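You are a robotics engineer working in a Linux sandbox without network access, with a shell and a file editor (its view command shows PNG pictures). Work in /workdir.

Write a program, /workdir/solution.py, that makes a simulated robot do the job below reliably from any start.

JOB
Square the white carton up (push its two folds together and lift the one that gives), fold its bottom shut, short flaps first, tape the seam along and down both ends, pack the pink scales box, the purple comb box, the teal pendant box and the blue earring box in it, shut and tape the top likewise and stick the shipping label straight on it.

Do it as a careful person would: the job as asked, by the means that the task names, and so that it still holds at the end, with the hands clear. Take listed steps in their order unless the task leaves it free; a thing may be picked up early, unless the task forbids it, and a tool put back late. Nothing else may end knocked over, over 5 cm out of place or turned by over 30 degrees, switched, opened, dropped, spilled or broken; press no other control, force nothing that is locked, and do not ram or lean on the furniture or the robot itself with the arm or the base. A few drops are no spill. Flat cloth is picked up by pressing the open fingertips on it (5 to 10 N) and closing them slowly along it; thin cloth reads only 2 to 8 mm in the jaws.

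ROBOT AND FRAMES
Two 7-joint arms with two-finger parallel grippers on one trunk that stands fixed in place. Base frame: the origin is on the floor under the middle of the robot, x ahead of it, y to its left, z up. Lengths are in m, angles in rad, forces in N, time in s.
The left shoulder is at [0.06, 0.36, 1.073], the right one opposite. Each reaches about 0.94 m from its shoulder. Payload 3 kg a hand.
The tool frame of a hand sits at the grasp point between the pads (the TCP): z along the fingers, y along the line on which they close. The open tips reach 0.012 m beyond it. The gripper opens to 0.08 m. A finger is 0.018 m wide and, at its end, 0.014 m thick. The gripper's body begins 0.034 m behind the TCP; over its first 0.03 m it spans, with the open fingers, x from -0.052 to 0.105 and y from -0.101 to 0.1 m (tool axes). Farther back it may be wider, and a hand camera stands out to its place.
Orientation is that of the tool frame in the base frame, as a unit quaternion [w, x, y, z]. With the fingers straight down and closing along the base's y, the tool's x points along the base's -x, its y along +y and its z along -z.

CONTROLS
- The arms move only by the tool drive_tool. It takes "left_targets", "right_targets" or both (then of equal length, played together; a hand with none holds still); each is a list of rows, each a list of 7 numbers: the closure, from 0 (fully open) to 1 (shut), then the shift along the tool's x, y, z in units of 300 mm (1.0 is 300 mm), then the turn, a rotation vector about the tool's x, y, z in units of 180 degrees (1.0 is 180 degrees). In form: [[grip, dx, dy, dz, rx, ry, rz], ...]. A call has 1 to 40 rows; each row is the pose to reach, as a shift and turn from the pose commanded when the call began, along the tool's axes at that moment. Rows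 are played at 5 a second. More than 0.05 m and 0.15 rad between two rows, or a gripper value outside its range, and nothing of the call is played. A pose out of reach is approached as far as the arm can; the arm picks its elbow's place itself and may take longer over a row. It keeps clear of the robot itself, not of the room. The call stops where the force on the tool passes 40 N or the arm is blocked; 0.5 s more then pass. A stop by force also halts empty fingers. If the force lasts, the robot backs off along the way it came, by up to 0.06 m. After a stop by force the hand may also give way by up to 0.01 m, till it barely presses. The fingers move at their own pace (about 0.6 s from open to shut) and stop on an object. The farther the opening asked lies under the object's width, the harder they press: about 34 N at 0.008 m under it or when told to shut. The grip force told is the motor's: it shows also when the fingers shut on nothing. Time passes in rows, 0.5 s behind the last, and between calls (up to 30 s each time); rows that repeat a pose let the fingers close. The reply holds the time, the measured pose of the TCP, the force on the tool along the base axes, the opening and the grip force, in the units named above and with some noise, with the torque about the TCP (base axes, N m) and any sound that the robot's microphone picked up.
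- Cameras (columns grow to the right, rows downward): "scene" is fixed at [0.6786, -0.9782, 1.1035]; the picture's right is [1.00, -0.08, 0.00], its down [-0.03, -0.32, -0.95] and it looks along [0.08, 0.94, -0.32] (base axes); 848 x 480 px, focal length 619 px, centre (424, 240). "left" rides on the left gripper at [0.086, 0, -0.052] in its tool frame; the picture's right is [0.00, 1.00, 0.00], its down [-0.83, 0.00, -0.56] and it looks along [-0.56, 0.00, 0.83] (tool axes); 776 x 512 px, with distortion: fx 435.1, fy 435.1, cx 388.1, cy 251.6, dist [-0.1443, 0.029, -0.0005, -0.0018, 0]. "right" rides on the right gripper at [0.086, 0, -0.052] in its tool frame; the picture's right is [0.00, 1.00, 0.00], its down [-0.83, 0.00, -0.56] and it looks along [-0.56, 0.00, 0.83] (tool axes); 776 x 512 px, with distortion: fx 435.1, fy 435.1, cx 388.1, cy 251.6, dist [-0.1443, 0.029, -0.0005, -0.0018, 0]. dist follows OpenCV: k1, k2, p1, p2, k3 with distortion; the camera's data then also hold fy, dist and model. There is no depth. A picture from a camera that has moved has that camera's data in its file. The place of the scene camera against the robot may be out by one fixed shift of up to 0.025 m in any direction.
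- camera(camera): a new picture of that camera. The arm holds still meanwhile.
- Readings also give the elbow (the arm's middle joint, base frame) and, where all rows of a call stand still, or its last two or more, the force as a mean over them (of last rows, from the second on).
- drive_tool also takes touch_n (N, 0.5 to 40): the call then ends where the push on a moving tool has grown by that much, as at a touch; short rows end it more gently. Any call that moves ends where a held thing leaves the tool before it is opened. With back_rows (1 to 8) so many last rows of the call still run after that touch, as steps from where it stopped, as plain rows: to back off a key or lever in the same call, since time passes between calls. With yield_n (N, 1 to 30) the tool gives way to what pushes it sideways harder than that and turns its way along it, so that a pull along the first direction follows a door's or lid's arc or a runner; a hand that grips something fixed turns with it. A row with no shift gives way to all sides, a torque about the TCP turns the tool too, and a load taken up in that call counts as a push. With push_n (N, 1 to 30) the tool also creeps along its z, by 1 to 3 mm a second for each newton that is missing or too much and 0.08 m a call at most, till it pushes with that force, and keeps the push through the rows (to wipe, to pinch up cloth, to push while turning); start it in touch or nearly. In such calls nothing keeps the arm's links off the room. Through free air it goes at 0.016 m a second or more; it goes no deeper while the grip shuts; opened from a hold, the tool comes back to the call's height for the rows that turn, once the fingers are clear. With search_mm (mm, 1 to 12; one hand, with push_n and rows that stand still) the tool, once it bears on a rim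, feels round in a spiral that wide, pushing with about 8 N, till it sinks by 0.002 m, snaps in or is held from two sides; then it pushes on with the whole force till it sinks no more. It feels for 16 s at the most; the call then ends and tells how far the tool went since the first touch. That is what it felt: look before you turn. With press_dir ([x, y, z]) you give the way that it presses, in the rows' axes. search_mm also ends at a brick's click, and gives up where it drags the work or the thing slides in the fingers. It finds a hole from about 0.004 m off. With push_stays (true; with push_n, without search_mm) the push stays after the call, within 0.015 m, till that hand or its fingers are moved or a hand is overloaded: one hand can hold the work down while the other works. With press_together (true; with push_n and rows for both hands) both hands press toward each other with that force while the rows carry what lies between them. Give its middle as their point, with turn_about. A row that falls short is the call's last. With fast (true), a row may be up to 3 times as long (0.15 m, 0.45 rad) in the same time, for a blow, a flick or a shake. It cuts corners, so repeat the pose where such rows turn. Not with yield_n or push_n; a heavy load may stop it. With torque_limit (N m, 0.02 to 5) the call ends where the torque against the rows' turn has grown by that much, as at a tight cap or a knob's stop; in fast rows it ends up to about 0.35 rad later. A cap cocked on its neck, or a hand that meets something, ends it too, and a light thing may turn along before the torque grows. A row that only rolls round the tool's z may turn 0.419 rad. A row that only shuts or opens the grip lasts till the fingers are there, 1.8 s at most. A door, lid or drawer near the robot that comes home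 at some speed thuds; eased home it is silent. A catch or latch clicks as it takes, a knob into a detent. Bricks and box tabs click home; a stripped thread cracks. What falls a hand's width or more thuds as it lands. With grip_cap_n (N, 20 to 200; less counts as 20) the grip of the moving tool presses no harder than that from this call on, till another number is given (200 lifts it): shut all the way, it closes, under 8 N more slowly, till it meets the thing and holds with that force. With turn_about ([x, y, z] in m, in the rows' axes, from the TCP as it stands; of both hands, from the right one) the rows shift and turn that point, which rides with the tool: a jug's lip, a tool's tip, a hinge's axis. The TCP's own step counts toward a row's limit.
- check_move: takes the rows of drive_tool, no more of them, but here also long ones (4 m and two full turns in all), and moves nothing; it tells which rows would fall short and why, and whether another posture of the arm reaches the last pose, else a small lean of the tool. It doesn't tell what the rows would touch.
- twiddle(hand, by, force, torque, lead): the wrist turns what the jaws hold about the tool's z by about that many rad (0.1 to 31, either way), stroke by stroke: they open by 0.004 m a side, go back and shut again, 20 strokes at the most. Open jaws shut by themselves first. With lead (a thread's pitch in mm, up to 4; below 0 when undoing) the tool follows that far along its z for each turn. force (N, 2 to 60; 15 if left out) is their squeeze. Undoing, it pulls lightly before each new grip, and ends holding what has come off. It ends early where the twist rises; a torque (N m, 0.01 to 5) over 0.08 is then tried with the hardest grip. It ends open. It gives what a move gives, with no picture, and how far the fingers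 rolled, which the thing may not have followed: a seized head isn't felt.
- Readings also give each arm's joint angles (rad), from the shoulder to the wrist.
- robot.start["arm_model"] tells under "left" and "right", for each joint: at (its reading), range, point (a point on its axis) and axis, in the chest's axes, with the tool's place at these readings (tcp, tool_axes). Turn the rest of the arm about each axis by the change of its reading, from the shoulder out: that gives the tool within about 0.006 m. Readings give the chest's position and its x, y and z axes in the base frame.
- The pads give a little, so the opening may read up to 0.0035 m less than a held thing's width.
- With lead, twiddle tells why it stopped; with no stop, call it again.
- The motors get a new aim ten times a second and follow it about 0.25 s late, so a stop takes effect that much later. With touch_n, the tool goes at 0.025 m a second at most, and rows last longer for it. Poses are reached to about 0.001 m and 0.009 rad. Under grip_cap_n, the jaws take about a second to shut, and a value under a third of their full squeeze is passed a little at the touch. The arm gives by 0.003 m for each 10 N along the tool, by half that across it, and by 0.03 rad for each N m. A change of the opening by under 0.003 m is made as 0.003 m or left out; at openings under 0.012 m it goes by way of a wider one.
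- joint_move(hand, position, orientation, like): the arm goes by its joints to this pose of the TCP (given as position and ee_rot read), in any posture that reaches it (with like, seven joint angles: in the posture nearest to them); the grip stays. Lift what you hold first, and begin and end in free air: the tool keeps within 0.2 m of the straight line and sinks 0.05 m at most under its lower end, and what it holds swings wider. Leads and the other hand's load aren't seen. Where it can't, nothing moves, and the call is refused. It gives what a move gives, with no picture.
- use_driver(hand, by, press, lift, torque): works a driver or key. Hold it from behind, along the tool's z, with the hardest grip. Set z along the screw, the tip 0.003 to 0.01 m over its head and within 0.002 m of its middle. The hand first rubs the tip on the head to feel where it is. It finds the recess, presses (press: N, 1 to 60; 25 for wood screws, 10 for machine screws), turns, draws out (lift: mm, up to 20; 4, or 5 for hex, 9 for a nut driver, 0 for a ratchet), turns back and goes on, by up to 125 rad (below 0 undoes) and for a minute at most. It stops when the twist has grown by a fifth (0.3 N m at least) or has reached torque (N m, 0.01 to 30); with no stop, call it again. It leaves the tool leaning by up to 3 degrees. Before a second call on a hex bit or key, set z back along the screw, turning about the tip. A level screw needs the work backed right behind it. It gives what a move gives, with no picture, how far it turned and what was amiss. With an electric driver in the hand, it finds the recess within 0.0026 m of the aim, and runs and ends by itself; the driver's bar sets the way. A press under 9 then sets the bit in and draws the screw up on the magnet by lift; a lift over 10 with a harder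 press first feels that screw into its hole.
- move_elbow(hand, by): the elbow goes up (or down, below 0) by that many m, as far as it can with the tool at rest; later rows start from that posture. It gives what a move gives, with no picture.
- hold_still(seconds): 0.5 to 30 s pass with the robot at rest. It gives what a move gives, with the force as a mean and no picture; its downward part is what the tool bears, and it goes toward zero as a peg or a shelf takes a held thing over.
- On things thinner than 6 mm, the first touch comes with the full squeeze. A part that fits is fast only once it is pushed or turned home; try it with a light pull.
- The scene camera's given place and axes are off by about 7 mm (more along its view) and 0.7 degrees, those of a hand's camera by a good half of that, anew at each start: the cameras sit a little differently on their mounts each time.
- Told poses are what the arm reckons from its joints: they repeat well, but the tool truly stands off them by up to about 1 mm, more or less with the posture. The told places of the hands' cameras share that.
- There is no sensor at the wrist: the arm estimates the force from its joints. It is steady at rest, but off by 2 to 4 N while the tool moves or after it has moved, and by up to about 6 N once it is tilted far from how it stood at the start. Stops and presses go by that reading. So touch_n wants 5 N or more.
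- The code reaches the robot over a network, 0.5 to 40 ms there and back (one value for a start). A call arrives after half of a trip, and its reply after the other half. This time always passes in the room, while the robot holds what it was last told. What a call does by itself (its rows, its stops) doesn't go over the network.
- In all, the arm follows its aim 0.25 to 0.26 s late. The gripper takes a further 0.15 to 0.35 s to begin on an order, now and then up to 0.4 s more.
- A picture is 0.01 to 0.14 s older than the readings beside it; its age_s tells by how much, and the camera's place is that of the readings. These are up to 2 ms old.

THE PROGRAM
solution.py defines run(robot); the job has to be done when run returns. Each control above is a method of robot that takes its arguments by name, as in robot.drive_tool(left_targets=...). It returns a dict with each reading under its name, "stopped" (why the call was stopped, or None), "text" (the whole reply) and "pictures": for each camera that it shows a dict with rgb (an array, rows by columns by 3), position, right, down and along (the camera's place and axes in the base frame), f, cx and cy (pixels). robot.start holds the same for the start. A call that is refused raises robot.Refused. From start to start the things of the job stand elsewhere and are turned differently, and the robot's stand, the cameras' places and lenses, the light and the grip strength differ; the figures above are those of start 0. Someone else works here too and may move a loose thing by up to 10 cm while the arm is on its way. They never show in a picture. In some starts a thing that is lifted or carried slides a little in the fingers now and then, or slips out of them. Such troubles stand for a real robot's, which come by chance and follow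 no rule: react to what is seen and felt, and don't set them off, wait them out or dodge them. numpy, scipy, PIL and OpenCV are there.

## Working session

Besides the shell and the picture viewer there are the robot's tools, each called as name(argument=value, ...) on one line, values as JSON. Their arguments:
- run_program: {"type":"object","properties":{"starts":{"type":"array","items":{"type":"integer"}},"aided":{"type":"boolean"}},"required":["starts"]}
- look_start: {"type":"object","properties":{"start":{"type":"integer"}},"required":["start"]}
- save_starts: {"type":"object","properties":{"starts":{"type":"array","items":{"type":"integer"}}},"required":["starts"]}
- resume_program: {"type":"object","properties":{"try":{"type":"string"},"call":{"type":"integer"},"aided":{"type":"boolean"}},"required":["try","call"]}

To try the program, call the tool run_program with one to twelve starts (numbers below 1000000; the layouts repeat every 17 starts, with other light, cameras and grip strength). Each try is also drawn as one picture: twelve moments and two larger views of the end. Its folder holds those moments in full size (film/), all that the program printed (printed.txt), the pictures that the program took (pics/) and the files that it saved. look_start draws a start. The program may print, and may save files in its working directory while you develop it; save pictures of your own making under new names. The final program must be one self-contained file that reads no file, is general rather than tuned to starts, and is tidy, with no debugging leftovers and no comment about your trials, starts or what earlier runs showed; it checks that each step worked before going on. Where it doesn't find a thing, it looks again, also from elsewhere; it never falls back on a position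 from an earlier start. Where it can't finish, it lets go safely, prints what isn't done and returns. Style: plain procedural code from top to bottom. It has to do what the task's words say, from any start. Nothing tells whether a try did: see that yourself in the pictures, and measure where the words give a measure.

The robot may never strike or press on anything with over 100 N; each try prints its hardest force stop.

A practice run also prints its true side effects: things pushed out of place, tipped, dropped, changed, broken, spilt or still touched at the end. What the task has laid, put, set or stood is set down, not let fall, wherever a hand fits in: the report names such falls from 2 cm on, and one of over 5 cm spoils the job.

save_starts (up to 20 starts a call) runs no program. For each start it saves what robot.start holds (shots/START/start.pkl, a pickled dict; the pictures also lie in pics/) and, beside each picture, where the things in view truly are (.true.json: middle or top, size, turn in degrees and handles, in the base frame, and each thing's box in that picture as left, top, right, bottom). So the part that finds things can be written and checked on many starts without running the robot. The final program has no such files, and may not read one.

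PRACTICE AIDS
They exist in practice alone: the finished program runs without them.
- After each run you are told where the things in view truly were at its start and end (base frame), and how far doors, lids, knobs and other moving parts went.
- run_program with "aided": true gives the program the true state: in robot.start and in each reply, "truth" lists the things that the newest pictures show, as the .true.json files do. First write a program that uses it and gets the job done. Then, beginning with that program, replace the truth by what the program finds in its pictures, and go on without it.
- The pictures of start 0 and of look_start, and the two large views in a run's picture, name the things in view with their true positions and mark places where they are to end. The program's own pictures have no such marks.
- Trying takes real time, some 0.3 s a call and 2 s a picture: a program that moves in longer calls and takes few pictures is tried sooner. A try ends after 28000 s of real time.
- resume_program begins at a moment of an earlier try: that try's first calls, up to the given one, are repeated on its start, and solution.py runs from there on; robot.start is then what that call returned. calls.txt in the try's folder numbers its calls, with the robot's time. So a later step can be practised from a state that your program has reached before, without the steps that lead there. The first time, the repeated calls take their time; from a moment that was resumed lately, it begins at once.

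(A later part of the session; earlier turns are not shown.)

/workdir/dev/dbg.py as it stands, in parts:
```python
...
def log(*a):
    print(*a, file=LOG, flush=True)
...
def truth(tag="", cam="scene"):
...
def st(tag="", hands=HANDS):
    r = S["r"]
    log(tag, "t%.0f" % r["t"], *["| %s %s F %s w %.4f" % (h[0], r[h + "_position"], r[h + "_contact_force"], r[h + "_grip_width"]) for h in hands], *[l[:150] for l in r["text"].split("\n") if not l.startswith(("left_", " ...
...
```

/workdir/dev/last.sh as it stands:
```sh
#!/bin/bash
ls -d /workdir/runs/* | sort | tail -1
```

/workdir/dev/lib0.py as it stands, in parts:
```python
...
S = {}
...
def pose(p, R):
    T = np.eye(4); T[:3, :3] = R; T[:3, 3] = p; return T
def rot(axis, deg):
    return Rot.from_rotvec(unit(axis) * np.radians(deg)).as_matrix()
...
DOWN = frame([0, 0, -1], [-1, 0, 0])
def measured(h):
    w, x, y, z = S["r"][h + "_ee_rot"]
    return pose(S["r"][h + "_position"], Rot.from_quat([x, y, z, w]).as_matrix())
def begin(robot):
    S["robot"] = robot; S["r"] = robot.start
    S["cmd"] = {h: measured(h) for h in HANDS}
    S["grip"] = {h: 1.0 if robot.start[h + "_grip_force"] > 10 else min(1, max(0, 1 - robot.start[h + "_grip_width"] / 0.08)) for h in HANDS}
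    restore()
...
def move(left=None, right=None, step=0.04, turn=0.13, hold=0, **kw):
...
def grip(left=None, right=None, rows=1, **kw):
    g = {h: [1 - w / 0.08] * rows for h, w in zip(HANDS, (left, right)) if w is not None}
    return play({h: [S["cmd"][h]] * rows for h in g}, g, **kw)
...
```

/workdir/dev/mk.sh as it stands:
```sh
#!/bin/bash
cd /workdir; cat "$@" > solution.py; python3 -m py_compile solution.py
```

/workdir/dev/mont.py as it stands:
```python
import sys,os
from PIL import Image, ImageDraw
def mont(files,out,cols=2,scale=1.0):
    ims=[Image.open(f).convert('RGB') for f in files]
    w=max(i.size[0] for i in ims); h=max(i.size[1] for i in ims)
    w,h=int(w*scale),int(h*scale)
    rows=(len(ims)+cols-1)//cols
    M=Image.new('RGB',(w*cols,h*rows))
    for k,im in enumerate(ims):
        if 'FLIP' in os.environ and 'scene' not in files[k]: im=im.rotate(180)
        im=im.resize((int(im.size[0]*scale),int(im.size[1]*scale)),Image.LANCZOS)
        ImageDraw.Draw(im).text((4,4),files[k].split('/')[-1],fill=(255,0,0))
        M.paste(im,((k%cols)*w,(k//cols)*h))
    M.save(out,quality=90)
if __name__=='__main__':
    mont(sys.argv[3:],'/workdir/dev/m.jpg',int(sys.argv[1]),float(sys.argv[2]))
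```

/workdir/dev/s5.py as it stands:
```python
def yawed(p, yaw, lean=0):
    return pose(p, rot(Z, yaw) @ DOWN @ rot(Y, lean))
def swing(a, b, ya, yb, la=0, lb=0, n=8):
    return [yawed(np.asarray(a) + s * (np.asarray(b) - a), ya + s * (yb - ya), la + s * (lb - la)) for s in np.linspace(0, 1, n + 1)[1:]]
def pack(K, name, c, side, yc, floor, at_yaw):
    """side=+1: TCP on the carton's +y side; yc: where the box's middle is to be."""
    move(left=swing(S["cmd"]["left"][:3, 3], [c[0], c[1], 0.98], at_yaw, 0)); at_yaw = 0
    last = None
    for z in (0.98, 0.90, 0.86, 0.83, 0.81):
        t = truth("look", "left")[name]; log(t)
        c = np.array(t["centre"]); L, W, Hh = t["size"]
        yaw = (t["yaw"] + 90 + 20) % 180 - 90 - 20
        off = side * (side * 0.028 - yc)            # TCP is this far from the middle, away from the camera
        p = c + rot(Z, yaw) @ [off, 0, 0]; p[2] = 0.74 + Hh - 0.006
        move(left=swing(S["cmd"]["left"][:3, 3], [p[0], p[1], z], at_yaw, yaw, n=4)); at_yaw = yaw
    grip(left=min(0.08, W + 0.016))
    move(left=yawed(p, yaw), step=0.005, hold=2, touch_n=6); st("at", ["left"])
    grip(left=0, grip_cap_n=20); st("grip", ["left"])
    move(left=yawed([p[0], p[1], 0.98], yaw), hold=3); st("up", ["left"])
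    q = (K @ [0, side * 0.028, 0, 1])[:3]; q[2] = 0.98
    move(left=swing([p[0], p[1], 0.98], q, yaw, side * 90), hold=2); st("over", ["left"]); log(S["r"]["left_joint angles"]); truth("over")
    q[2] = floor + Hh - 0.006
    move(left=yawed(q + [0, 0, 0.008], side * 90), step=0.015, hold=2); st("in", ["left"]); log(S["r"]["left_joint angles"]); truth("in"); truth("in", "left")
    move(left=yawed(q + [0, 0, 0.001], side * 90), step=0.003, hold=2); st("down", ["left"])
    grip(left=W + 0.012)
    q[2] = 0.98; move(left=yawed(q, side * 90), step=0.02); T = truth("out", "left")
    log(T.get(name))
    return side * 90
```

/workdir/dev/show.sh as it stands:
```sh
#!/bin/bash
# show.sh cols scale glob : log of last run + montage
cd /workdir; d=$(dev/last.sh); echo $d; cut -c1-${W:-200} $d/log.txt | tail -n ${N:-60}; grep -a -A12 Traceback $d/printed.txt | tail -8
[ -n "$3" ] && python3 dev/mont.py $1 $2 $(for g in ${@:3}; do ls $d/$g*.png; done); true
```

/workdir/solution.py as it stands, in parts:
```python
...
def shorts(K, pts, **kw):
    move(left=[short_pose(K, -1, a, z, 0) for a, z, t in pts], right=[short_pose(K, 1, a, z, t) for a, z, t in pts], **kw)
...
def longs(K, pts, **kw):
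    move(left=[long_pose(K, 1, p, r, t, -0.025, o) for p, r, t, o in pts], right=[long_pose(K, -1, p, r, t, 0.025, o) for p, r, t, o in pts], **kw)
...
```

```bash
cd /workdir; N=190 W=170 dev/show.sh 4 0.5 'v0*_in' 'v0*_out' | grep -v '#.*look'
```

```text
/workdir/runs/036_start9
restored 334.3 334.3
{'name': 'pink scales box', 'centre': [0.586, 0.123, 0.756], 'size': [0.1, 0.055, 0.032], 'yaw': 176.0, 'tilt': 0, 'foot_top_z': [0.74, 0.772]}
{'name': 'pink scales box', 'centre': [0.586, 0.123, 0.756], 'size': [0.1, 0.055, 0.032], 'yaw': 176.0, 'tilt': 0, 'foot_top_z': [0.74, 0.772]}
{'name': 'pink scales box', 'centre': [0.586, 0.123, 0.756], 'size': [0.1, 0.055, 0.032], 'yaw': 176.0, 'tilt': 0, 'foot_top_z': [0.74, 0.772]}
{'name': 'pink scales box', 'centre': [0.586, 0.123, 0.756], 'size': [0.1, 0.055, 0.032], 'yaw': 176.0, 'tilt': 0, 'foot_top_z': [0.74, 0.772]}
{'name': 'pink scales box', 'centre': [0.606, 0.172, 0.756], 'size': [0.1, 0.055, 0.032], 'yaw': 175.0, 'tilt': 0, 'foot_top_z': [0.74, 0.772]}
at t348 | l [0.6275, 0.1683, 0.7652] F [1.4, 0.4, 1.0] w 0.0697
grip t350 | l [0.6275, 0.1682, 0.7653] F [1.5, 0.3, 0.9] w 0.0543
up t352 | l [0.6283, 0.1689, 0.9792] F [0.0, 0.3, -1.2] w 0.0542
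over t357 | l [0.6495, -0.175, 0.9805] F [0.2, 0.3, -0.8] w 0.0542
[0.482, 1.208, 0.874, 0.555, -0.792, 1.557, -0.668]
  #6 over [0.65, -0.059, 0.792] yaw 0.0 tilt 90 Bb=90.3 Bt=1.5 fb=90.3 ft=1.5 lb=90.6 lt=1.2 lw=91.0 gun [0.735, -0.474, 0.769] 2.0 0
in t360 | l [0.6493, -0.1753, 0.7811] F [0.6, 1.4, -0.4] w 0.0542
[0.454, 1.419, 0.766, 0.681, -0.805, 1.232, -0.632]
  #7 in [0.65, -0.059, 0.792] yaw 0.0 tilt 90 Bb=90.3 Bt=1.5 fb=90.3 ft=1.5 lb=90.6 lt=1.2 lw=91.0 gun [0.735, -0.474, 0.769] 2.0 0
  #8 in [0.65, -0.059, 0.792] yaw 0.0 tilt 90 Bb=90.3 Bt=1.5 fb=90.3 ft=1.5 lb=90.6 lt=1.2 lw=91.0 rb=91.0 
down t362 | l [0.6489, -0.1758, 0.7749] F [0.4, 0.4, -2.2] w 0.0542
  #9 out [0.65, -0.059, 0.792] yaw 0.0 tilt 90 Bb=90.3 Bt=1.5 fb=90.3 ft=1.5 lb=90.6 lt=1.2 lw=91.0 rb=91.0 
{'name': 'pink scales box', 'centre': [0.649, -0.154, 0.76], 'size': [0.1, 0.055, 0.032], 'yaw': 89.0, 'tilt': 0, 'foot_top_z': [0.744, 0.776]}
{'name': 'purple comb box', 'centre': [0.718, 0.169, 0.752], 'size': [0.11, 0.05, 0.024], 'yaw': 80.0, 'tilt': 0, 'foot_top_z': [0.74, 0.764]}
{'name': 'purple comb box', 'centre': [0.718, 0.169, 0.752], 'size': [0.11, 0.05, 0.024], 'yaw': 80.0, 'tilt': 0, 'foot_top_z': [0.74, 0.764]}
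{'name': 'purple comb box', 'centre': [0.718, 0.169, 0.752], 'size': [0.11, 0.05, 0.024], 'yaw': 80.0, 'tilt': 0, 'foot_top_z': [0.74, 0.764]}
{'name': 'purple comb box', 'centre': [0.718, 0.169, 0.752], 'size': [0.11, 0.05, 0.024], 'yaw': 80.0, 'tilt': 0, 'foot_top_z': [0.74, 0.764]}
{'name': 'purple comb box', 'centre': [0.718, 0.169, 0.752], 'size': [0.11, 0.05, 0.024], 'yaw': 80.0, 'tilt': 0, 'foot_top_z': [0.74, 0.764]}
at t382 | l [0.7128, 0.1451, 0.781] F [1.4, 1.4, 1.2] w 0.0672 stopped in row 8 (left hand): the force on the tool changed by as much as was asked; the commanded pose now
grip t386 | l [0.7128, 0.1449, 0.781] F [1.5, 1.2, 0.8] w 0.0008
up t388 | l [0.7145, 0.1466, 0.98] F [0.2, 0.8, 0.4] w 0.0008
over t392 | l [0.649, -0.174, 0.9805] F [0.0, 1.0, 0.5] w 0.0008
[0.463, 1.185, 0.857, 0.602, -0.771, 1.538, -0.668]
  #15 over [0.65, -0.059, 0.792] yaw 0.0 tilt 90 Bb=90.3 Bt=1.5 fb=90.3 ft=1.5 lb=90.6 lt=1.2 lw=91.0 gun [0.735, -0.474, 0.769] 2.0 0
in t395 | l [0.6485, -0.1732, 0.8056] F [-0.8, 1.4, 0.8] w 0.0008
[0.403, 1.37, 0.829, 0.761, -0.857, 1.253, -0.609]
  #16 in [0.65, -0.059, 0.792] yaw 0.0 tilt 90 Bb=90.3 Bt=1.5 fb=90.3 ft=1.5 lb=90.6 lt=1.2 lw=91.0 gun [0.735, -0.474, 0.769] 2.0 0
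  #17 in [0.65, -0.059, 0.792] yaw 0.0 tilt 90 Bb=90.3 Bt=1.5 fb=90.3 ft=1.5 lb=90.6 lt=1.2 lw=91.0 rb=91.0 
down t397 | l [0.6487, -0.1741, 0.7985] F [1.1, 0.6, 1.2] w 0.0008
  #18 out [0.65, -0.059, 0.792] yaw 0.0 tilt 90 Bb=90.3 Bt=1.5 fb=90.3 ft=1.5 lb=90.6 lt=1.2 lw=91.0 rb=91.0 
None
{'name': 'teal pendant box', 'centre': [0.59, 0.364, 0.754], 'size': [0.07, 0.05, 0.028], 'yaw': -85.0, 'tilt': 0, 'foot_top_z': [0.74, 0.768]}
{'name': 'teal pendant box', 'centre': [0.59, 0.364, 0.754], 'size': [0.07, 0.05, 0.028], 'yaw': -85.0, 'tilt': 0, 'foot_top_z': [0.74, 0.768]}
{'name': 'teal pendant box', 'centre': [0.59, 0.364, 0.754], 'size': [0.07, 0.05, 0.028], 'yaw': -85.0, 'tilt': 0, 'foot_top_z': [0.74, 0.768]}
{'name': 'teal pendant box', 'centre': [0.59, 0.364, 0.754], 'size': [0.07, 0.05, 0.028], 'yaw': -85.0, 'tilt': 0, 'foot_top_z': [0.74, 0.768]}
{'name': 'teal pendant box', 'centre': [0.59, 0.364, 0.754], 'size': [0.07, 0.05, 0.028], 'yaw': -85.0, 'tilt': 0, 'foot_top_z': [0.74, 0.768]}
at t418 | l [0.5901, 0.3641, 0.7618] F [-0.2, -0.1, -0.3] w 0.0661
grip t420 | l [0.5901, 0.3641, 0.7618] F [-0.2, -0.1, -0.3] w 0.0490
up t422 | l [0.59, 0.3644, 0.9796] F [0.2, 0.3, -0.8] w 0.0490
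over t428 | l [0.6491, -0.1183, 0.9809] F [-0.9, 0.1, 0.2] w 0.0490
[1.007, 0.857, -0.541, 1.11, 0.421, 1.281, 2.07]
  #24 over [0.65, -0.059, 0.792] yaw 0.0 tilt 90 Bb=90.3 Bt=1.5 ft=1.5 lb=90.6 lt=1.2 lw=91.0 gun [0.735, -0.474, 0.769] 2.0 0
in t432 | l [0.6484, -0.1178, 0.8334] F [-0.5, -0.1, -0.4] w 0.0490
[0.984, 1.023, -0.468, 1.189, 0.468, 1.037, 2.042]
  #25 in [0.65, -0.059, 0.792] yaw 0.0 tilt 90 Bb=90.3 Bt=1.5 ft=1.5 lb=90.6 lt=1.2 lw=91.0 gun [0.735, -0.474, 0.769] 2.0 0
  #26 in [0.65, -0.059, 0.792] yaw 0.0 tilt 90 Bb=90.3 Bt=1.5 fb=90.3 ft=1.5 lb=90.6 lt=1.2 lw=91.0 rb=91.0 
down t433 | l [0.6484, -0.1179, 0.8269] F [0.0, 0.3, 0.1] w 0.0490
  #27 out [0.65, -0.059, 0.792] yaw 0.0 tilt 90 Bt=1.5 fb=90.3 ft=1.5 lt=1.2 lw=91.0 rb=90.7 
{'name': 'teal pendant box', 'centre': [0.648, -0.118, 0.79], 'size': [0.07, 0.05, 0.028], 'yaw': 90.0, 'tilt': 0, 'foot_top_z': [0.776, 0.804]}
{'name': 'blue earring box', 'centre': [0.723, 0.354, 0.755], 'size': [0.055, 0.05, 0.03], 'yaw': 147.0, 'tilt': 0, 'foot_top_z': [0.74, 0.77]}
{'name': 'blue earring box', 'centre': [0.723, 0.354, 0.755], 'size': [0.055, 0.05, 0.03], 'yaw': 147.0, 'tilt': 0, 'foot_top_z': [0.74, 0.77]}
{'name': 'blue earring box', 'centre': [0.723, 0.354, 0.755], 'size': [0.055, 0.05, 0.03], 'yaw': 147.0, 'tilt': 0, 'foot_top_z': [0.74, 0.77]}
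{'name': 'blue earring box', 'centre': [0.723, 0.354, 0.755], 'size': [0.055, 0.05, 0.03], 'yaw': 147.0, 'tilt': 0, 'foot_top_z': [0.74, 0.77]}
{'name': 'blue earring box', 'centre': [0.723, 0.354, 0.755], 'size': [0.055, 0.05, 0.03], 'yaw': 147.0, 'tilt': 0, 'foot_top_z': [0.74, 0.77]}
at t454 | l [0.7152, 0.3595, 0.764] F [1.4, 0.5, 0.5] w 0.0659
grip t456 | l [0.7147, 0.3595, 0.7634] F [-0.3, 1.2, 0.3] w 0.0490
up t458 | l [0.7151, 0.3599, 0.9793] F [-1.0, 0.9, -0.2] w 0.0490
over t462 | l [0.6487, -0.1734, 0.9808] F [-0.7, 0.3, 1.3] w 0.0490
[0.744, 1.037, -0.021, 0.684, 0.023, 1.421, -0.84]
  #33 over [0.65, -0.059, 0.792] yaw 0.0 tilt 90 Bb=90.3 Bt=1.5 ft=1.5 lb=90.4 lt=1.2 lw=91.0 gun [0.735, -0.474, 0.769] 2.0 0
in t465 | l [0.6484, -0.1733, 0.8357] F [0.8, -0.2, 0.1] w 0.0490
[0.74, 1.15, -0.007, 0.85, 0.012, 1.14, -0.838]
  #34 in [0.65, -0.059, 0.792] yaw 0.0 tilt 90 Bb=90.3 Bt=1.5 ft=1.5 lb=90.4 lt=1.2 lw=91.0 gun [0.735, -0.474, 0.769] 2.0 0
  #35 in [0.65, -0.059, 0.792] yaw 0.0 tilt 90 Bb=90.3 Bt=1.5 ft=1.5 lb=90.4 lt=1.2 lw=91.0 rb=90.7 gun [0.735, -0.474, 0.769] 2.0 0
down t467 | l [0.6484, -0.1733, 0.8286] F [0.6, 0.4, 0.7] w 0.0490
  #36 out [0.65, -0.059, 0.792] yaw 0.0 tilt 90 Bb=90.3 Bt=1.5 fb=90.3 ft=1.5 lb=90.4 lt=1.2 lw=91.0 rb=90.6 gun [0.735, -0.474, 0.769] 2.0 0
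{'name': 'blue earring box', 'centre': [0.648, -0.184, 0.791], 'size': [0.055, 0.05, 0.03], 'yaw': 90.0, 'tilt': 0, 'foot_top_z': [0.776, 0.806]}
  #37 end [0.65, -0.059, 0.792] yaw 0.0 tilt 90 Bb=90.3 Bt=1.5 ft=1.5 lb=90.4 lt=1.2 lw=91.0 rb=90.6 gun [0.735, -0.474, 0.769] 2.0 0
```

View /workdir/dev/m.jpg

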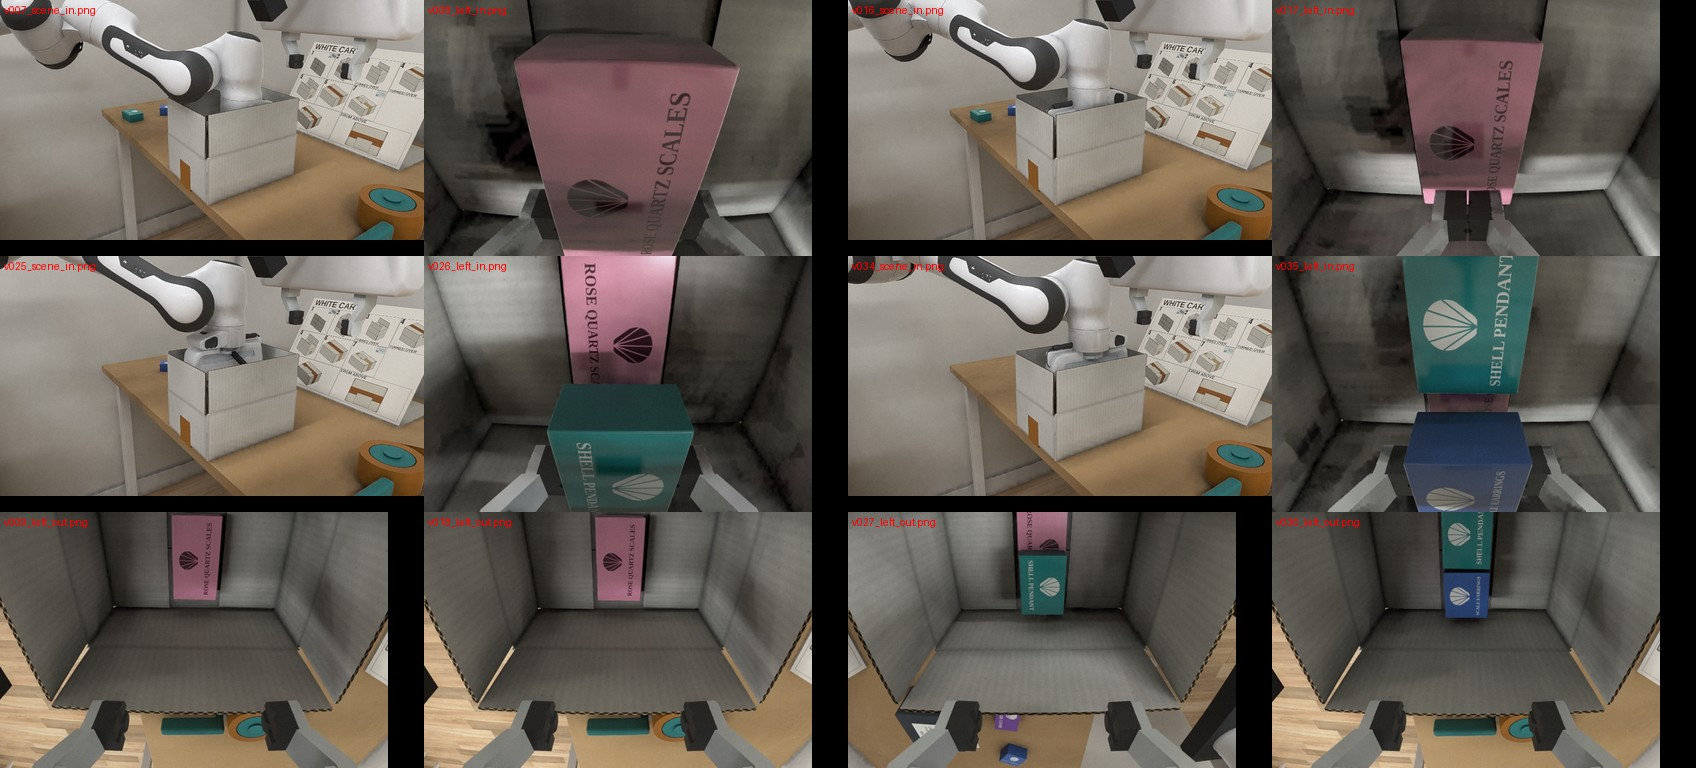

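```bash
cd /workdir
sed -n 20,32p runs/036_start9/calls.txt | head -0; grep -n "36[2-9]\.\|37[0-2]\." runs/036_start9/calls.txt | head -20
cat > dev/p.py <<'EOF'
def run(robot):
    begin(robot)
    K = pose([0.649, -0.146, 0.74], np.eye(3))
    move(left=swing(S["cmd"]["left"][:3, 3], [0.718, 0.169, 0.9], -90, -10))
    grip(left=0.03)
    move(left=yawed([0.718, 0.169, 0.79], -10), hold=2); st("above", ["left"])
    move(left=yawed([0.718, 0.169, 0.77], -10), step=0.003, touch_n=5); st("touch", ["left"])
    p = measured("left")[:3, 3]
    move(left=yawed(p - [0, 0, 0.0015], -10), hold=3); st("press", ["left"])
    move(left=yawed(p - [0.04, 0, 0.0015], -10), step=0.008, hold=3); st("drag", ["left"]); log(truth("drag", "left")["purple comb box"])
    move(left=yawed(p - [0.08, 0, 0.0015], 30), step=0.008, turn=0.06, hold=3); st("drag", ["left"]); log(truth("drag", "left")["purple comb box"])
    move(left=yawed(p - [0.08, 0, -0.15], 30)); log(truth("drag", "left")["purple comb box"])
    y = pack(K, "purple comb box", (0.64, 0.169), -1, -0.005, 0.776, 30)
    y = pack(K, "teal pendant box", (0.59, 0.364), 1, 0.028, 0.800, y)
    y = pack(K, "blue earring box", (0.723, 0.354), -1, -0.038, 0.800, y)
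    move(left=yawed([0.6, 0.0, 1.05], -90)); truth("end", "left")
EOF
sed -i 's/for z in (0.98, 0.90, 0.86, 0.83, 0.81)/for z in (0.86, 0.81, 0.81)/' dev/s5.py
dev/mk.sh dev/lib0.py dev/dbg.py dev/s[1-5].py dev/p.py
```

```text
225:225 362.1 s drive_tool
226:226 363.2 s drive_tool
227:227 366.1 s drive_tool
228:228 366.1 s camera
229:229 369.9 s drive_tool
230:230 369.9 s camera
```

resume_program(try="036_start9", call=227, aided=true)

```text
start 9: the program ran to its end; ended at 477 s after 73 calls; force stops 0; side effects: none; picture: runs/037_start9/film.png
truly, at the start (base frame, m): white carton middle [0.725, -0.065, 0.742], turned -90.0 degrees; pink scales box middle [0.586, 0.123, 0.756], turned 176.0 degrees; white carton inside top [0.68, -0.065, 0.828], turned -90.0 degrees; purple comb box middle [0.718, 0.169, 0.752], turned 80.0 degrees; teal pendant box middle [0.59, 0.364, 0.754], turned -85.0 degrees; blue earring box middle [0.723, 0.354, 0.755], turned 147.0 degrees; shipping label middle [0.83, 0.17, 0.815], turned -90.0 degrees; white carton back bottom flap middle [0.631, -0.235, 0.752], turned to 0.0 degrees (shut 90.0, open 0.0); white carton right bottom flap middle [0.635, -0.27, 0.745], turned to -0.0 degrees (shut 90.0, open 0.0); white carton front bottom flap middle [0.631, -0.065, 0.742], turned to 0.0 degrees (shut 90.0, open 0.0); white carton left bottom flap middle [0.635, -0.03, 0.749], turned to 0.0 degrees (shut 90.0, open 0.0); white carton back wall middle [0.725, -0.235, 0.752], turned to 178.0 degrees (shut 90.0, open 0.0); white carton right wall middle [0.725, -0.271, 0.745], turned to 2.0 degrees (shut 90.0, open 0.0); white carton left wall middle [0.725, -0.03, 0.749], turned to 2.0 degrees (shut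 90.0, open 0.0); white carton back top flap middle [0.819, -0.235, 0.752], turned to 0.0 degrees (shut 90.0, open 0.0); white carton right top flap middle [0.815, -0.27, 0.745], turned to -0.0 degrees (shut 90.0, open 0.0)
truly, at the end (base frame, m): white carton middle [0.65, -0.059, 0.792], turned 0.0 degrees; purple comb box middle [0.649, -0.151, 0.788], turned 90.0 degrees; teal pendant box middle [0.649, -0.117, 0.814], turned 90.0 degrees; blue earring box middle [0.649, -0.184, 0.815], turned 90.0 degrees; white carton front top flap middle [0.65, -0.06, 0.886], turned to 1.5 degrees (shut 90.0, open 0.0); white carton left top flap middle [0.528, -0.147, 0.882], turned to 1.2 degrees (shut 90.0, open 0.0); white carton right top flap middle [0.771, -0.146, 0.882], turned to -0.1 degrees (shut 90.0, open 0.0); white carton back top flap middle [0.647, -0.232, 0.886], turned to 1.5 degrees (shut 90.0, open 0.0); white carton left wall middle [0.527, -0.147, 0.792], turned to 91.0 degrees (shut 90.0, open 0.0); white carton left bottom flap middle [0.57, -0.147, 0.746], turned to 90.5 degrees (shut 90.0, open 0.0); white carton right wall middle [0.771, -0.146, 0.792], turned to 91.0 degrees (shut 90.0, open 0.0); teal tape gun middle [0.735, -0.474, 0.769], turned 2.0 degrees; white carton back wall middle [0.647, -0.233, 0.792], turned to 89.0 degrees (shut 90.0, open 0.0); white carton right bottom flap middle [0.727, -0.145, 0.746], turned to 90.9 degrees (shut 90.0, open 0.0); white carton back bottom flap middle [0.647, -0.19, 0.742], turned to 90.3 degrees (shut 90.0, open 0.0); label feeder middle [0.856, 0.17, 0.777], turned -90.0 degrees
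truly, parts that move: white carton back bottom flap turns from 90 (shut) to 0 (open) degrees: 0 at the start, 0 to 90.3 on the way, 90.3 at the end; white carton right bottom flap turns from 90 (shut) to 0 (open) degrees: -0 at the start, -0 to 91 on the way, 90.9 at the end; white carton front bottom flap turns from 90 (shut) to 0 (open) degrees: 0 at the start, 0 to 90.3 on the way, 90.3 at the end; white carton left bottom flap turns from 90 (shut) to 0 (open) degrees: 0 at the start, 0 to 90.6 on the way, 90.5 at the end; white carton back wall turns from 90 (shut) to 0 (open) degrees: 178 at the start, 89 to 178 on the way, 89 at the end; white carton right wall turns from 90 (shut) to 0 (open) degrees: 2 at the start, 2 to 91 on the way, 91 at the end; white carton left wall turns from 90 (shut) to 0 (open) degrees: 2 at the start, 2 to 91 on the way, 91 at the end; white carton back top flap turns from 90 (shut) to 0 (open) degrees: 0 at the start, 0 to 1.5 on the way, 1.5 at the end
```

```bash
cd /workdir; N=190 W=150 dev/show.sh 4 0.5 'v0*_drag' 'v0*_out' 'v0*_end' | grep -v '#' | uniq
```

```text
/workdir/runs/037_start9
restored 366.1 366.1
above t374 | l [0.7162, 0.1675, 0.7888] F [0.1, 0.5, 0.3] w 0.0293
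touch t376 | l [0.7167, 0.1674, 0.7761] F [-0.2, 0.9, 1.3] w 0.0293 stopped in row 7 (left hand): the force on the tool changed by as much as was aske
press t378 | l [0.7167, 0.1673, 0.7759] F [-0.8, 1.1, 3.9] w 0.0293
drag t380 | l [0.6774, 0.1675, 0.7759] F [1.5, -2.4, 5.0] w 0.0291
{'name': 'purple comb box', 'centre': [0.68, 0.168, 0.752], 'size': [0.11, 0.05, 0.024], 'yaw': 80.0, 'tilt': 0, 'foot_top_z': [0.74, 0.764]}
drag t384 | l [0.6368, 0.168, 0.7759] F [0.6, 0.0, 6.0] w 0.0293
{'name': 'purple comb box', 'centre': [0.639, 0.169, 0.752], 'size': [0.11, 0.05, 0.024], 'yaw': 115.0, 'tilt': 0, 'foot_top_z': [0.74, 0.764]}
{'name': 'purple comb box', 'centre': [0.638, 0.169, 0.752], 'size': [0.11, 0.05, 0.024], 'yaw': 115.0, 'tilt': 0, 'foot_top_z': [0.74, 0.764]}
at t397 | l [0.648, 0.1487, 0.7576] F [-0.5, 0.7, 1.1] w 0.0662
grip t399 | l [0.6477, 0.1484, 0.7576] F [-0.7, 1.2, 0.5] w 0.0490
up t401 | l [0.6465, 0.1494, 0.9793] F [-0.1, -0.5, -1.0] w 0.0490
over t405 | l [0.6482, -0.1729, 0.9806] F [0.1, 0.6, -1.8] w 0.0490
[0.433, 1.148, 0.841, 0.686, -0.75, 1.496, -0.641]
in t409 | l [0.6489, -0.1732, 0.8024] F [1.1, 0.8, 0.8] w 0.0490
[0.407, 1.353, 0.787, 0.784, -0.826, 1.223, -0.6]
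down t410 | l [0.6492, -0.1732, 0.7959] F [-0.4, 0.6, 0.0] w 0.0490
{'name': 'purple comb box', 'centre': [0.649, -0.151, 0.788], 'size': [0.11, 0.05, 0.024], 'yaw': 90.0, 'tilt': 0, 'foot_top_z': [0.776, 0.8]}
{'name': 'teal pendant box', 'centre': [0.59, 0.364, 0.754], 'size': [0.07, 0.05, 0.028], 'yaw': -85.0, 'tilt': 0, 'foot_top_z': [0.74, 0.768]}
at t428 | l [0.5893, 0.3645, 0.7606] F [-1.1, 1.1, -0.1] w 0.0659
grip t430 | l [0.5894, 0.3646, 0.7607] F [-1.2, 1.4, 0.0] w 0.0490
up t433 | l [0.5893, 0.3656, 0.9786] F [0.5, 0.4, -1.1] w 0.0490
over t439 | l [0.6479, -0.1153, 0.9805] F [-0.3, 0.4, -0.5] w 0.0490
[1.016, 0.833, -0.538, 1.154, 0.408, 1.25, 2.073]
in t442 | l [0.6494, -0.1167, 0.8305] F [0.3, 0.3, -0.2] w 0.0490
[0.983, 1.019, -0.457, 1.204, 0.457, 1.009, 2.046]
down t443 | l [0.6494, -0.1167, 0.8236] F [-0.5, 0.9, 0.1] w 0.0490
{'name': 'teal pendant box', 'centre': [0.649, -0.117, 0.814], 'size': [0.07, 0.05, 0.028], 'yaw': 90.0, 'tilt': 0, 'foot_top_z': [0.8, 0.828]}
{'name': 'blue earring box', 'centre': [0.723, 0.354, 0.755], 'size': [0.055, 0.05, 0.03], 'yaw': 147.0, 'tilt': 0, 'foot_top_z': [0.74, 0.77]}
at t460 | l [0.7148, 0.3606, 0.7634] F [0.1, 1.0, 0.6] w 0.0659
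grip t461 | l [0.7148, 0.3606, 0.7635] F [0.1, 0.9, 0.6] w 0.0490
up t464 | l [0.7138, 0.3618, 0.9786] F [1.1, 0.2, -0.9] w 0.0490
over t468 | l [0.6482, -0.1718, 0.9809] F [-1.5, 0.3, -0.4] w 0.0490
[0.742, 1.005, -0.017, 0.74, 0.016, 1.389, -0.84]
in t471 | l [0.6491, -0.1726, 0.8332] F [-0.2, 1.0, -0.7] w 0.0490
[0.737, 1.148, -0.003, 0.86, 0.003, 1.126, -0.836]
down t472 | l [0.649, -0.1727, 0.8257] F [-0.3, 0.4, 0.2] w 0.0490
{'name': 'blue earring box', 'centre': [0.649, -0.184, 0.815], 'size': [0.055, 0.05, 0.03], 'yaw': 90.0, 'tilt': 0, 'foot_top_z': [0.8, 0.83]}
```

View /workdir/dev/m.jpg

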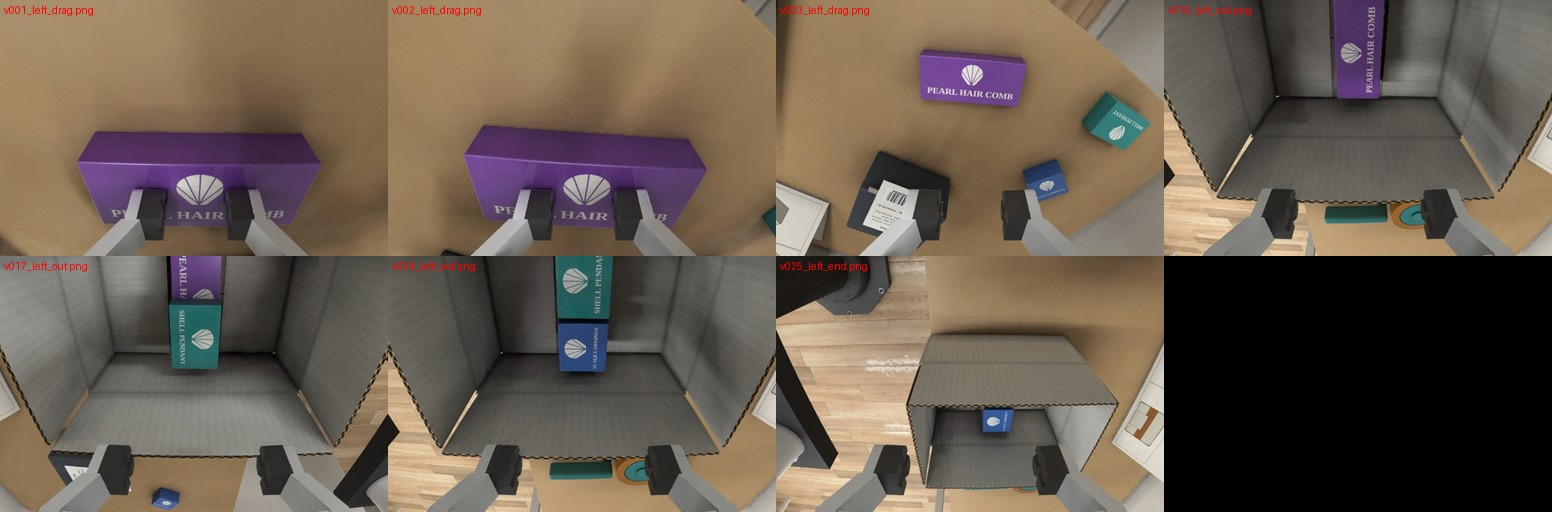

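```bash
cd /workdir
for r in 021 022 023 025 028; do echo "== $r"; sed -n '/^def run/,$p' runs/${r}_start9/solution.py; done; tail -2 runs/037_start9/calls.txt
```

```text
== 021
def run(robot):
    begin(robot)
    K = pose([0.645, -0.143, 0.9265], np.eye(3))
    for z in (-0.008, -0.018, -0.028, -0.036):
        shorts(K, [(0.042, z, 8)], step=0.003, hold=3, touch_n=20); st("z %.3f" % z); truth("z")
    shorts(K, [(0.042, 0.10, 10)], step=0.006, hold=3); st("up"); truth("up")
== 022
def run(robot):
    begin(robot)
    K = pose([0.645, -0.143, 0.9265], np.eye(3))
    move(left=K @ pose([-0.15, 0.14, 0.13], rot(X, -40) @ rot(Z, 90) @ DOWN), right=K @ pose([0.10, -0.14, 0.13], rot(X, 40) @ rot(Z, -90) @ DOWN))
    longs(K, [(0, 0.065, 65, 0.03), (0, 0.065, 65, 0.008)], hold=3); st("0"); truth("0")
    longs(K, [(p, 0.065 - p * 0.0001, 65, 0) for p in np.linspace(0, 45, 12)], hold=3); st("45"); truth("45")
    longs(K, [(p, 0.065 - p * 0.0001, 65 - (p - 45) * 0.1, 0) for p in np.linspace(45, 85, 12)], hold=3); st("85"); truth("85")
    for p in (90, 95, 100, 105):
        longs(K, [(p, 0.056, 60, 0)], hold=3, step=0.002, touch_n=15); st("%d" % p); truth("%d" % p)
        if S["r"]["stopped"]: break
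    longs(K, [(p, 0.065 - p * 0.0001, 62, 0.003) for p in np.linspace(90, 30, 12)], hold=3); st("back"); truth("back")
== 023
def run(robot):
    begin(robot)
    K = pose([0.645, -0.143, 0.9265], np.eye(3))
    for a in (0.036, 0.031, 0.027):
        shorts(K, [(a, -0.037, 6)], step=0.002, hold=3, touch_n=20); st("a %.3f" % a); truth("z")
    shorts(K, [(0.042, -0.025, 6), (0.042, 0.10, 10)], step=0.006, hold=3); st("up"); truth("up")
    move(left=K @ pose([-0.15, 0.14, 0.13], rot(X, -40) @ rot(Z, 90) @ DOWN), right=K @ pose([0.10, -0.14, 0.13], rot(X, 40) @ rot(Z, -90) @ DOWN))
    longs(K, [(0, 0.065, 65, 0.03), (0, 0.065, 65, 0.008)], hold=3); st("0")
    longs(K, [(p, 0.065 - p * 0.0001, 65, 0) for p in np.linspace(0, 45, 12)], hold=3, touch_n=20); st("45"); truth("45")
    if S["r"]["stopped"]: return
    longs(K, [(p, 0.065 - p * 0.0001, 65 - (p - 45) * 0.1, 0) for p in np.linspace(45, 85, 12)], hold=3, touch_n=20); st("85"); truth("85")
    for p in (90, 95, 100, 105):
        longs(K, [(p, 0.056, 60, 0)], hold=3, step=0.002, touch_n=15); st("%d" % p); truth("%d" % p)
        if S["r"]["stopped"]: break
    longs(K, [(p, 0.065 - p * 0.0001, 62, 0.003) for p in np.linspace(90, 30, 12)], hold=3); st("back"); truth("back")
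== 025
def run(robot):
    begin(robot)
    K = pose([0.644, -0.144, 0.9293], rot(Z, 1))
    log(S["r"]["text"]); truth("held", "right")
    A, B = S["cmd"]["right"], pose([0.66, -0.40, 0.98], rot(Z, -80)) @ H
    for s in (0.2, 0.4, 0.6, 0.8, 1):
        move(right=between(A, B, s), turn=0.06, step=0.01); st("turn", ["right"]); log(S["r"]["right_grip_force"]); truth("turn", "right")
        if S["r"]["stopped"]: return
    move(right=gun(K, 0.16, 0.0, 0, -0.15), turn=0.08); move(right=gun(K, 0.16, -0.05, 0), hold=3); st("ready"); truth("ready")
    move(right=gun(K, 0.125, -0.05, 0), step=0.002, touch_n=6); st("touch"); truth("touch"); log(roller(K))
    x = roller(K)[0] - 0.0005
    move(right=gun(K, x, -0.025, 0), step=0.004, hold=3); st("up"); truth("up")
    move(right=gun(K, x, -0.003, 0), step=0.004, hold=3); st("up"); truth("up")
    c = x - 0.011
    move(right=[gun(K, c + 0.011 * np.cos(a), -0.002 + 0.011 * np.sin(a), np.degrees(a) / 6) for a in np.radians([20, 40, 60, 75, 90])], hold=3); st("edge"); truth("edge")
    move(right=gun(K, 0.07, 0.009, 15), step=0.004, hold=3); st("top"); truth("top"); truth("top", "left")
== 028
def run(robot):
    begin(robot)
    K = pose([0.643, -0.145, 0.9293], rot(Z, 1))
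    move(left=shift([0, 0, -0.008]) @ S["cmd"]["left"], step=0.001, hold=3); st("side")
    c = -0.1235
    move(right=gun(K, c + 0.003, 0.008, 45), step=0.004, hold=3); st("top")
    for x, z in ((-0.003, 0.007), (-0.008, 0.003), (-0.012, -0.003), (-0.013, -0.008)):
        move(right=gun(K, c + x, z, 48), hold=3, step=0.002); st("edge", ["right"])
    for x in (-0.011, -0.009, -0.007):
        move(right=gun(K, c + x, -0.008, 50), hold=3, step=0.002); st("in %.3f" % x, ["right"])
    truth("edge")
    for z in (-0.015, -0.025, -0.04, -0.06):
        move(right=gun(K, c - 0.007, z, 50), step=0.004, hold=3); st("down")
    truth("down")
    for a in (45, 40, 35, 30):
        move(right=gun(K, c - 0.009, -0.06, a), step=0.008, hold=3); st("cut %d" % a)
        if "snap" in S["r"]["text"]: break
    truth("cut")
    move(right=[gun(K, c - 0.05, -0.06, 40), gun(K, c - 0.05, 0.03, 20, -0.2)], step=0.01, hold=3); st("away"); truth("away")
    move(left=shift([0, 0, 0.1]) @ S["cmd"]["left"]); move(left=aim([0.40, -0.12, 1.02], [0.54, -0.145, 0.9], [0, 0, -1])); truth("end", "left")
299 477.4 s drive_tool
300 477.4 s camera
```

```bash
cd /workdir; cat > dev/s6.py <<'EOF'
def fold(K):
    grip(left=0.08, right=0.08)
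    move(left=K @ pose([-0.18, 0.15, 0.15], rot(X, -30) @ rot(Z, 90) @ DOWN), right=K @ pose([0.12, -0.16, 0.15], rot(X, 30) @ rot(Z, -90) @ DOWN)); st("via")
    shorts(K, [(-.015, .115, 25)]); st("over"); shorts(K, [(-.015, .072, 22)], step=0.01, hold=2); st("out"); truth("out")
    shorts(K, [(.005, .072, 20), (.02, .069, 18), (.032, .062, 16), (.042, .045, 14), (.042, .02, 12)], step=0.005, hold=2); st("half"); truth("half")
    for p in [(.042, .003, 10), (.042, -.02, 9), (.042, -.036, 8), (.033, -.037, 6), (.027, -.037, 6)]:
        shorts(K, [p], step=0.003, hold=2, touch_n=20); st(str(p)); truth("z")
        if S["r"]["stopped"]: break
    shorts(K, [(0.042, -0.025, 6), (0.042, 0.10, 10)], step=0.006, hold=3); st("up"); truth("up")
    move(left=K @ pose([-0.15, 0.14, 0.13], rot(X, -40) @ rot(Z, 90) @ DOWN), right=K @ pose([0.10, -0.14, 0.13], rot(X, 40) @ rot(Z, -90) @ DOWN))
    grip(left=0.05, right=0.05)
    longs(K, [(0, 0.065, 65, 0.03), (0, 0.065, 65, 0.008)], hold=3); st("0")
    longs(K, [(p, 0.065 - p * 0.0001, 65, 0) for p in np.linspace(0, 45, 12)], hold=3, touch_n=20); st("45"); truth("45")
    if S["r"]["stopped"]: return
    longs(K, [(p, 0.065 - p * 0.0001, 65 - (p - 45) * 0.1, 0) for p in np.linspace(45, 90, 12)], hold=3, touch_n=20); st("90"); truth("90")
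    longs(K, [(p, 0.065 - p * 0.0001, 62, 0.003) for p in np.linspace(90, 30, 12)], hold=3); st("back"); truth("back")
EOF
cat > dev/p.py <<'EOF'
def run(robot):
    begin(robot)
    K = pose([0.649, -0.146, 0.8425], np.eye(3))
    move(left=swing(S["cmd"]["left"][:3, 3], [0.5, 0.05, 1.03], -90, 90))
    fold(K)
EOF
dev/mk.sh dev/lib0.py dev/dbg.py dev/s[1-6].py dev/p.py; grep -n "grip(" runs/02[0-3]_start9/solution.py | tail -8; sed -n '/^def run/,$p' runs/024_start9/solution.py;  sed -n '/^def run/,$p' runs/026_start9/solution.py; sed -n '/^def run/,$p' runs/020_start9/solution.py
```

```text
runs/021_start9/solution.py:121:    grip(left=0.05, right=0.05)
runs/021_start9/solution.py:160:    move(**both(K, 0.125, 0.07)); grip(left=0.07, right=0.07); move(**both(K, 0.125)); truth("ready")
runs/022_start9/solution.py:65:def grip(left=None, right=None, rows=1, **kw):
runs/022_start9/solution.py:121:    grip(left=0.05, right=0.05)
runs/022_start9/solution.py:160:    move(**both(K, 0.125, 0.07)); grip(left=0.07, right=0.07); move(**both(K, 0.125)); truth("ready")
runs/023_start9/solution.py:65:def grip(left=None, right=None, rows=1, **kw):
runs/023_start9/solution.py:121:    grip(left=0.05, right=0.05)
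runs/023_start9/solution.py:160:    move(**both(K, 0.125, 0.07)); grip(left=0.07, right=0.07); move(**both(K, 0.125)); truth("ready")
def run(robot):
    begin(robot)
    K = pose([0.644, -0.144, 0.9293], rot(Z, 1))
    move(left=shift([0, 0.04, 0.08]) @ S["cmd"]["left"], right=shift([0, -0.1, 0.06]) @ S["cmd"]["right"])
    G = pose([0.734, -0.476, 0.769], rot(Z, 2))
    move(right=shift([0, 0, 0.25]) @ G @ H)
    grip(left=0.05)
    move(left=press(K, -0.07, 0.09, 25)); truth("above", "left")
    move(left=press(K, -0.07, 0.004, 25), step=0.006, hold=3); st("press"); truth("press")
    move(left=press(K, -0.07, -0.006, 25), step=0.002, hold=3, touch_n=8); st("press"); truth("press")
    take_gun(G)
    move(right=gun(K, 0.16, 0.0, 0, -0.15)); move(right=gun(K, 0.16, -0.05, 0), hold=3); st("ready"); truth("ready")
    move(right=gun(K, 0.125, -0.05, 0), step=0.002, touch_n=6); st("touch"); truth("touch"); log(roller(K))
    x = roller(K)[0] - 0.0005
    move(right=gun(K, x, -0.025, 0), step=0.004, hold=3); st("up"); truth("up"); truth("up", "left")
    move(right=gun(K, x, -0.003, 0), step=0.004, hold=3); st("up"); truth("up")
    c = x - 0.011
    move(right=[gun(K, c + 0.011 * np.cos(a), -0.002 + 0.011 * np.sin(a), np.degrees(a) / 3) for a in np.radians([20, 40, 60, 75, 90])], hold=3); st("edge"); truth("edge")
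    move(right=gun(K, 0.07, 0.009, 30), step=0.004, hold=3); st("top"); truth("top"); truth("top", "left")
def run(robot):
    begin(robot)
    K = pose([0.643, -0.145, 0.9293], rot(Z, 1))
    move(left=[press(K, -0.07, 0.02, 25), shift([0, 0.16, 0.03]) @ press(K, -0.07, 0.02, 25)], step=0.02); st("off"); truth("off")
    grip(left=0.08)
    move(left=side(K, 0, 0.12, 0.06, 35)); truth("look", "left")
    move(left=side(K, 0, 0.062, 0.01, 35)); move(left=side(K, 0, 0.062, -0.01, 35), step=0.002, touch_n=10); st("side"); truth("side", "left")
    move(right=gun(K, 0.0, 0.008, 35), step=0.006, hold=3); st("top"); truth("top")
    move(right=gun(K, -0.1125, 0.008, 45), step=0.006, hold=3); st("top"); truth("top")
    c = -0.1235
    move(right=[gun(K, c + 0.003 - 0.011 * np.sin(a), -0.003 + 0.011 * np.cos(a), 45 + np.degrees(a) / 6) for a in np.radians([0, 20, 40, 60, 75, 90])], hold=3); st("edge"); truth("edge")
    move(right=gun(K, c - 0.008, -0.025, 60), step=0.004, hold=3); st("down"); truth("down")
    move(right=gun(K, c - 0.008, -0.06, 60), step=0.004, hold=3); st("down"); truth("down")
    for a in (45, 35, 25, 15):
        move(right=gun(K, c - 0.008, -0.06, a), step=0.008, hold=3, touch_n=15); st("cut %d" % a); truth("cut")
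    move(right=gun(K, c - 0.05, -0.06, 15), step=0.004, hold=3); st("away"); truth("away")
def run(robot):
    begin(robot)
    K = pose([0.645, -0.143, 0.9265], np.eye(3))
    grip(left=0.08, right=0.08)
    move(left=K @ pose([-0.18, 0.15, 0.13], rot(X, -30) @ rot(Z, 90) @ DOWN), right=K @ pose([0.12, -0.16, 0.13], rot(X, 30) @ rot(Z, -90) @ DOWN))
    shorts(K, [(-0.015, 0.115, 25), (-0.015, 0.072, 22)], hold=3); st("0"); truth("0")
    shorts(K, [(0.005, 0.072, 20)], step=0.004, hold=3); st("5"); truth("5")
    shorts(K, [(0.02, 0.069, 18)], step=0.004, hold=3); st("15"); truth("15")
    shorts(K, [(0.032, 0.062, 16), (0.042, 0.045, 14)], step=0.004, hold=3); st("45"); truth("45")
    shorts(K, [(0.042, 0.003, 10)], step=0.004, hold=3, touch_n=20); st("90"); truth("90")
    shorts(K, [(0.042, 0.10, 10)], step=0.006, hold=3); st("up"); truth("up")
    robot.hold_still(seconds=10); truth("later")
```

resume_program(try="037_start9", call=299, aided=true)

```text
start 9: the program ran to its end; ended at 534 s after 29 calls; force stops 0; side effects: teal pendant box was let fall 3 cm into its place; blue earring box was let fall 3 cm into its place; picture: runs/038_start9/film.png
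truly, at the start (base frame, m): white carton middle [0.725, -0.065, 0.742], turned -90.0 degrees; pink scales box middle [0.586, 0.123, 0.756], turned 176.0 degrees; white carton inside top [0.68, -0.065, 0.828], turned -90.0 degrees; purple comb box middle [0.718, 0.169, 0.752], turned 80.0 degrees; teal pendant box middle [0.59, 0.364, 0.754], turned -85.0 degrees; blue earring box middle [0.723, 0.354, 0.755], turned 147.0 degrees; shipping label middle [0.83, 0.17, 0.815], turned -90.0 degrees; white carton back bottom flap middle [0.631, -0.235, 0.752], turned to 0.0 degrees (shut 90.0, open 0.0); white carton right bottom flap middle [0.635, -0.27, 0.745], turned to -0.0 degrees (shut 90.0, open 0.0); white carton front bottom flap middle [0.631, -0.065, 0.742], turned to 0.0 degrees (shut 90.0, open 0.0); white carton left bottom flap middle [0.635, -0.03, 0.749], turned to 0.0 degrees (shut 90.0, open 0.0); white carton back wall middle [0.725, -0.235, 0.752], turned to 178.0 degrees (shut 90.0, open 0.0); white carton right wall middle [0.725, -0.271, 0.745], turned to 2.0 degrees (shut 90.0, open 0.0); white carton left wall middle [0.725, -0.03, 0.749], turned to 2.0 degrees (shut 90.0, open 0.0); white carton back top flap middle [0.819, -0.235, 0.752], turned to 0.0 degrees (shut 90.0, open 0.0); white carton right top flap middle [0.815, -0.27, 0.745], turned to -0.0 degrees (shut 90.0, open 0.0)
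truly, at the end (base frame, m): white carton middle [0.649, -0.06, 0.792], turned 0.0 degrees; pink scales box middle [0.648, -0.155, 0.76], turned 89.0 degrees; white carton inside top [0.65, -0.147, 0.748], turned 0.0 degrees; purple comb box middle [0.642, 0.169, 0.752], turned 124.0 degrees; teal pendant box middle [0.646, -0.116, 0.79], turned 89.0 degrees; shipping label middle [0.83, 0.17, 0.815], turned -90.0 degrees; white carton front top flap middle [0.649, -0.091, 0.873], turned to 46.0 degrees (shut 90.0, open 0.0); white carton back top flap middle [0.647, -0.203, 0.873], turned to 46.6 degrees (shut 90.0, open 0.0); white carton right top flap middle [0.727, -0.146, 0.84], turned to 88.7 degrees (shut 90.0, open 0.0); white carton left top flap middle [0.569, -0.148, 0.84], turned to 88.3 degrees (shut 90.0, open 0.0); white carton back wall middle [0.647, -0.234, 0.792], turned to 89.0 degrees (shut 90.0, open 0.0); white carton right wall middle [0.77, -0.147, 0.792], turned to 91.0 degrees (shut 90.0, open 0.0); white carton left wall middle [0.526, -0.148, 0.792], turned to 91.0 degrees (shut 90.0, open 0.0); white carton back bottom flap middle [0.647, -0.191, 0.742], turned to 90.2 degrees (shut 90.0, open 0.0); white carton front bottom flap middle [0.649, -0.104, 0.742], turned to 90.2 degrees (shut 90.0, open 0.0); white carton right bottom flap middle [0.727, -0.146, 0.746], turned to 89.9 degrees (shut 90.0, open 0.0)
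truly, parts that move: white carton back bottom flap turns from 90 (shut) to 0 (open) degrees: 0 at the start, 0 to 90.3 on the way, 90.2 at the end; white carton right bottom flap turns from 90 (shut) to 0 (open) degrees: -0 at the start, -0 to 91 on the way, 89.9 at the end; white carton front bottom flap turns from 90 (shut) to 0 (open) degrees: 0 at the start, 0 to 90.3 on the way, 90.2 at the end; white carton left bottom flap turns from 90 (shut) to 0 (open) degrees: 0 at the start, 0 to 90.6 on the way, 89.9 at the end; white carton back wall turns from 90 (shut) to 0 (open) degrees: 178 at the start, 89 to 178 on the way, 89 at the end; white carton right wall turns from 90 (shut) to 0 (open) degrees: 2 at the start, 2 to 91 on the way, 91 at the end; white carton left wall turns from 90 (shut) to 0 (open) degrees: 2 at the start, 2 to 91 on the way, 91 at the end; white carton back top flap turns from 90 (shut) to 0 (open) degrees: 0 at the start, -3.3 to 90.1 on the way, 46.6 at the end
```

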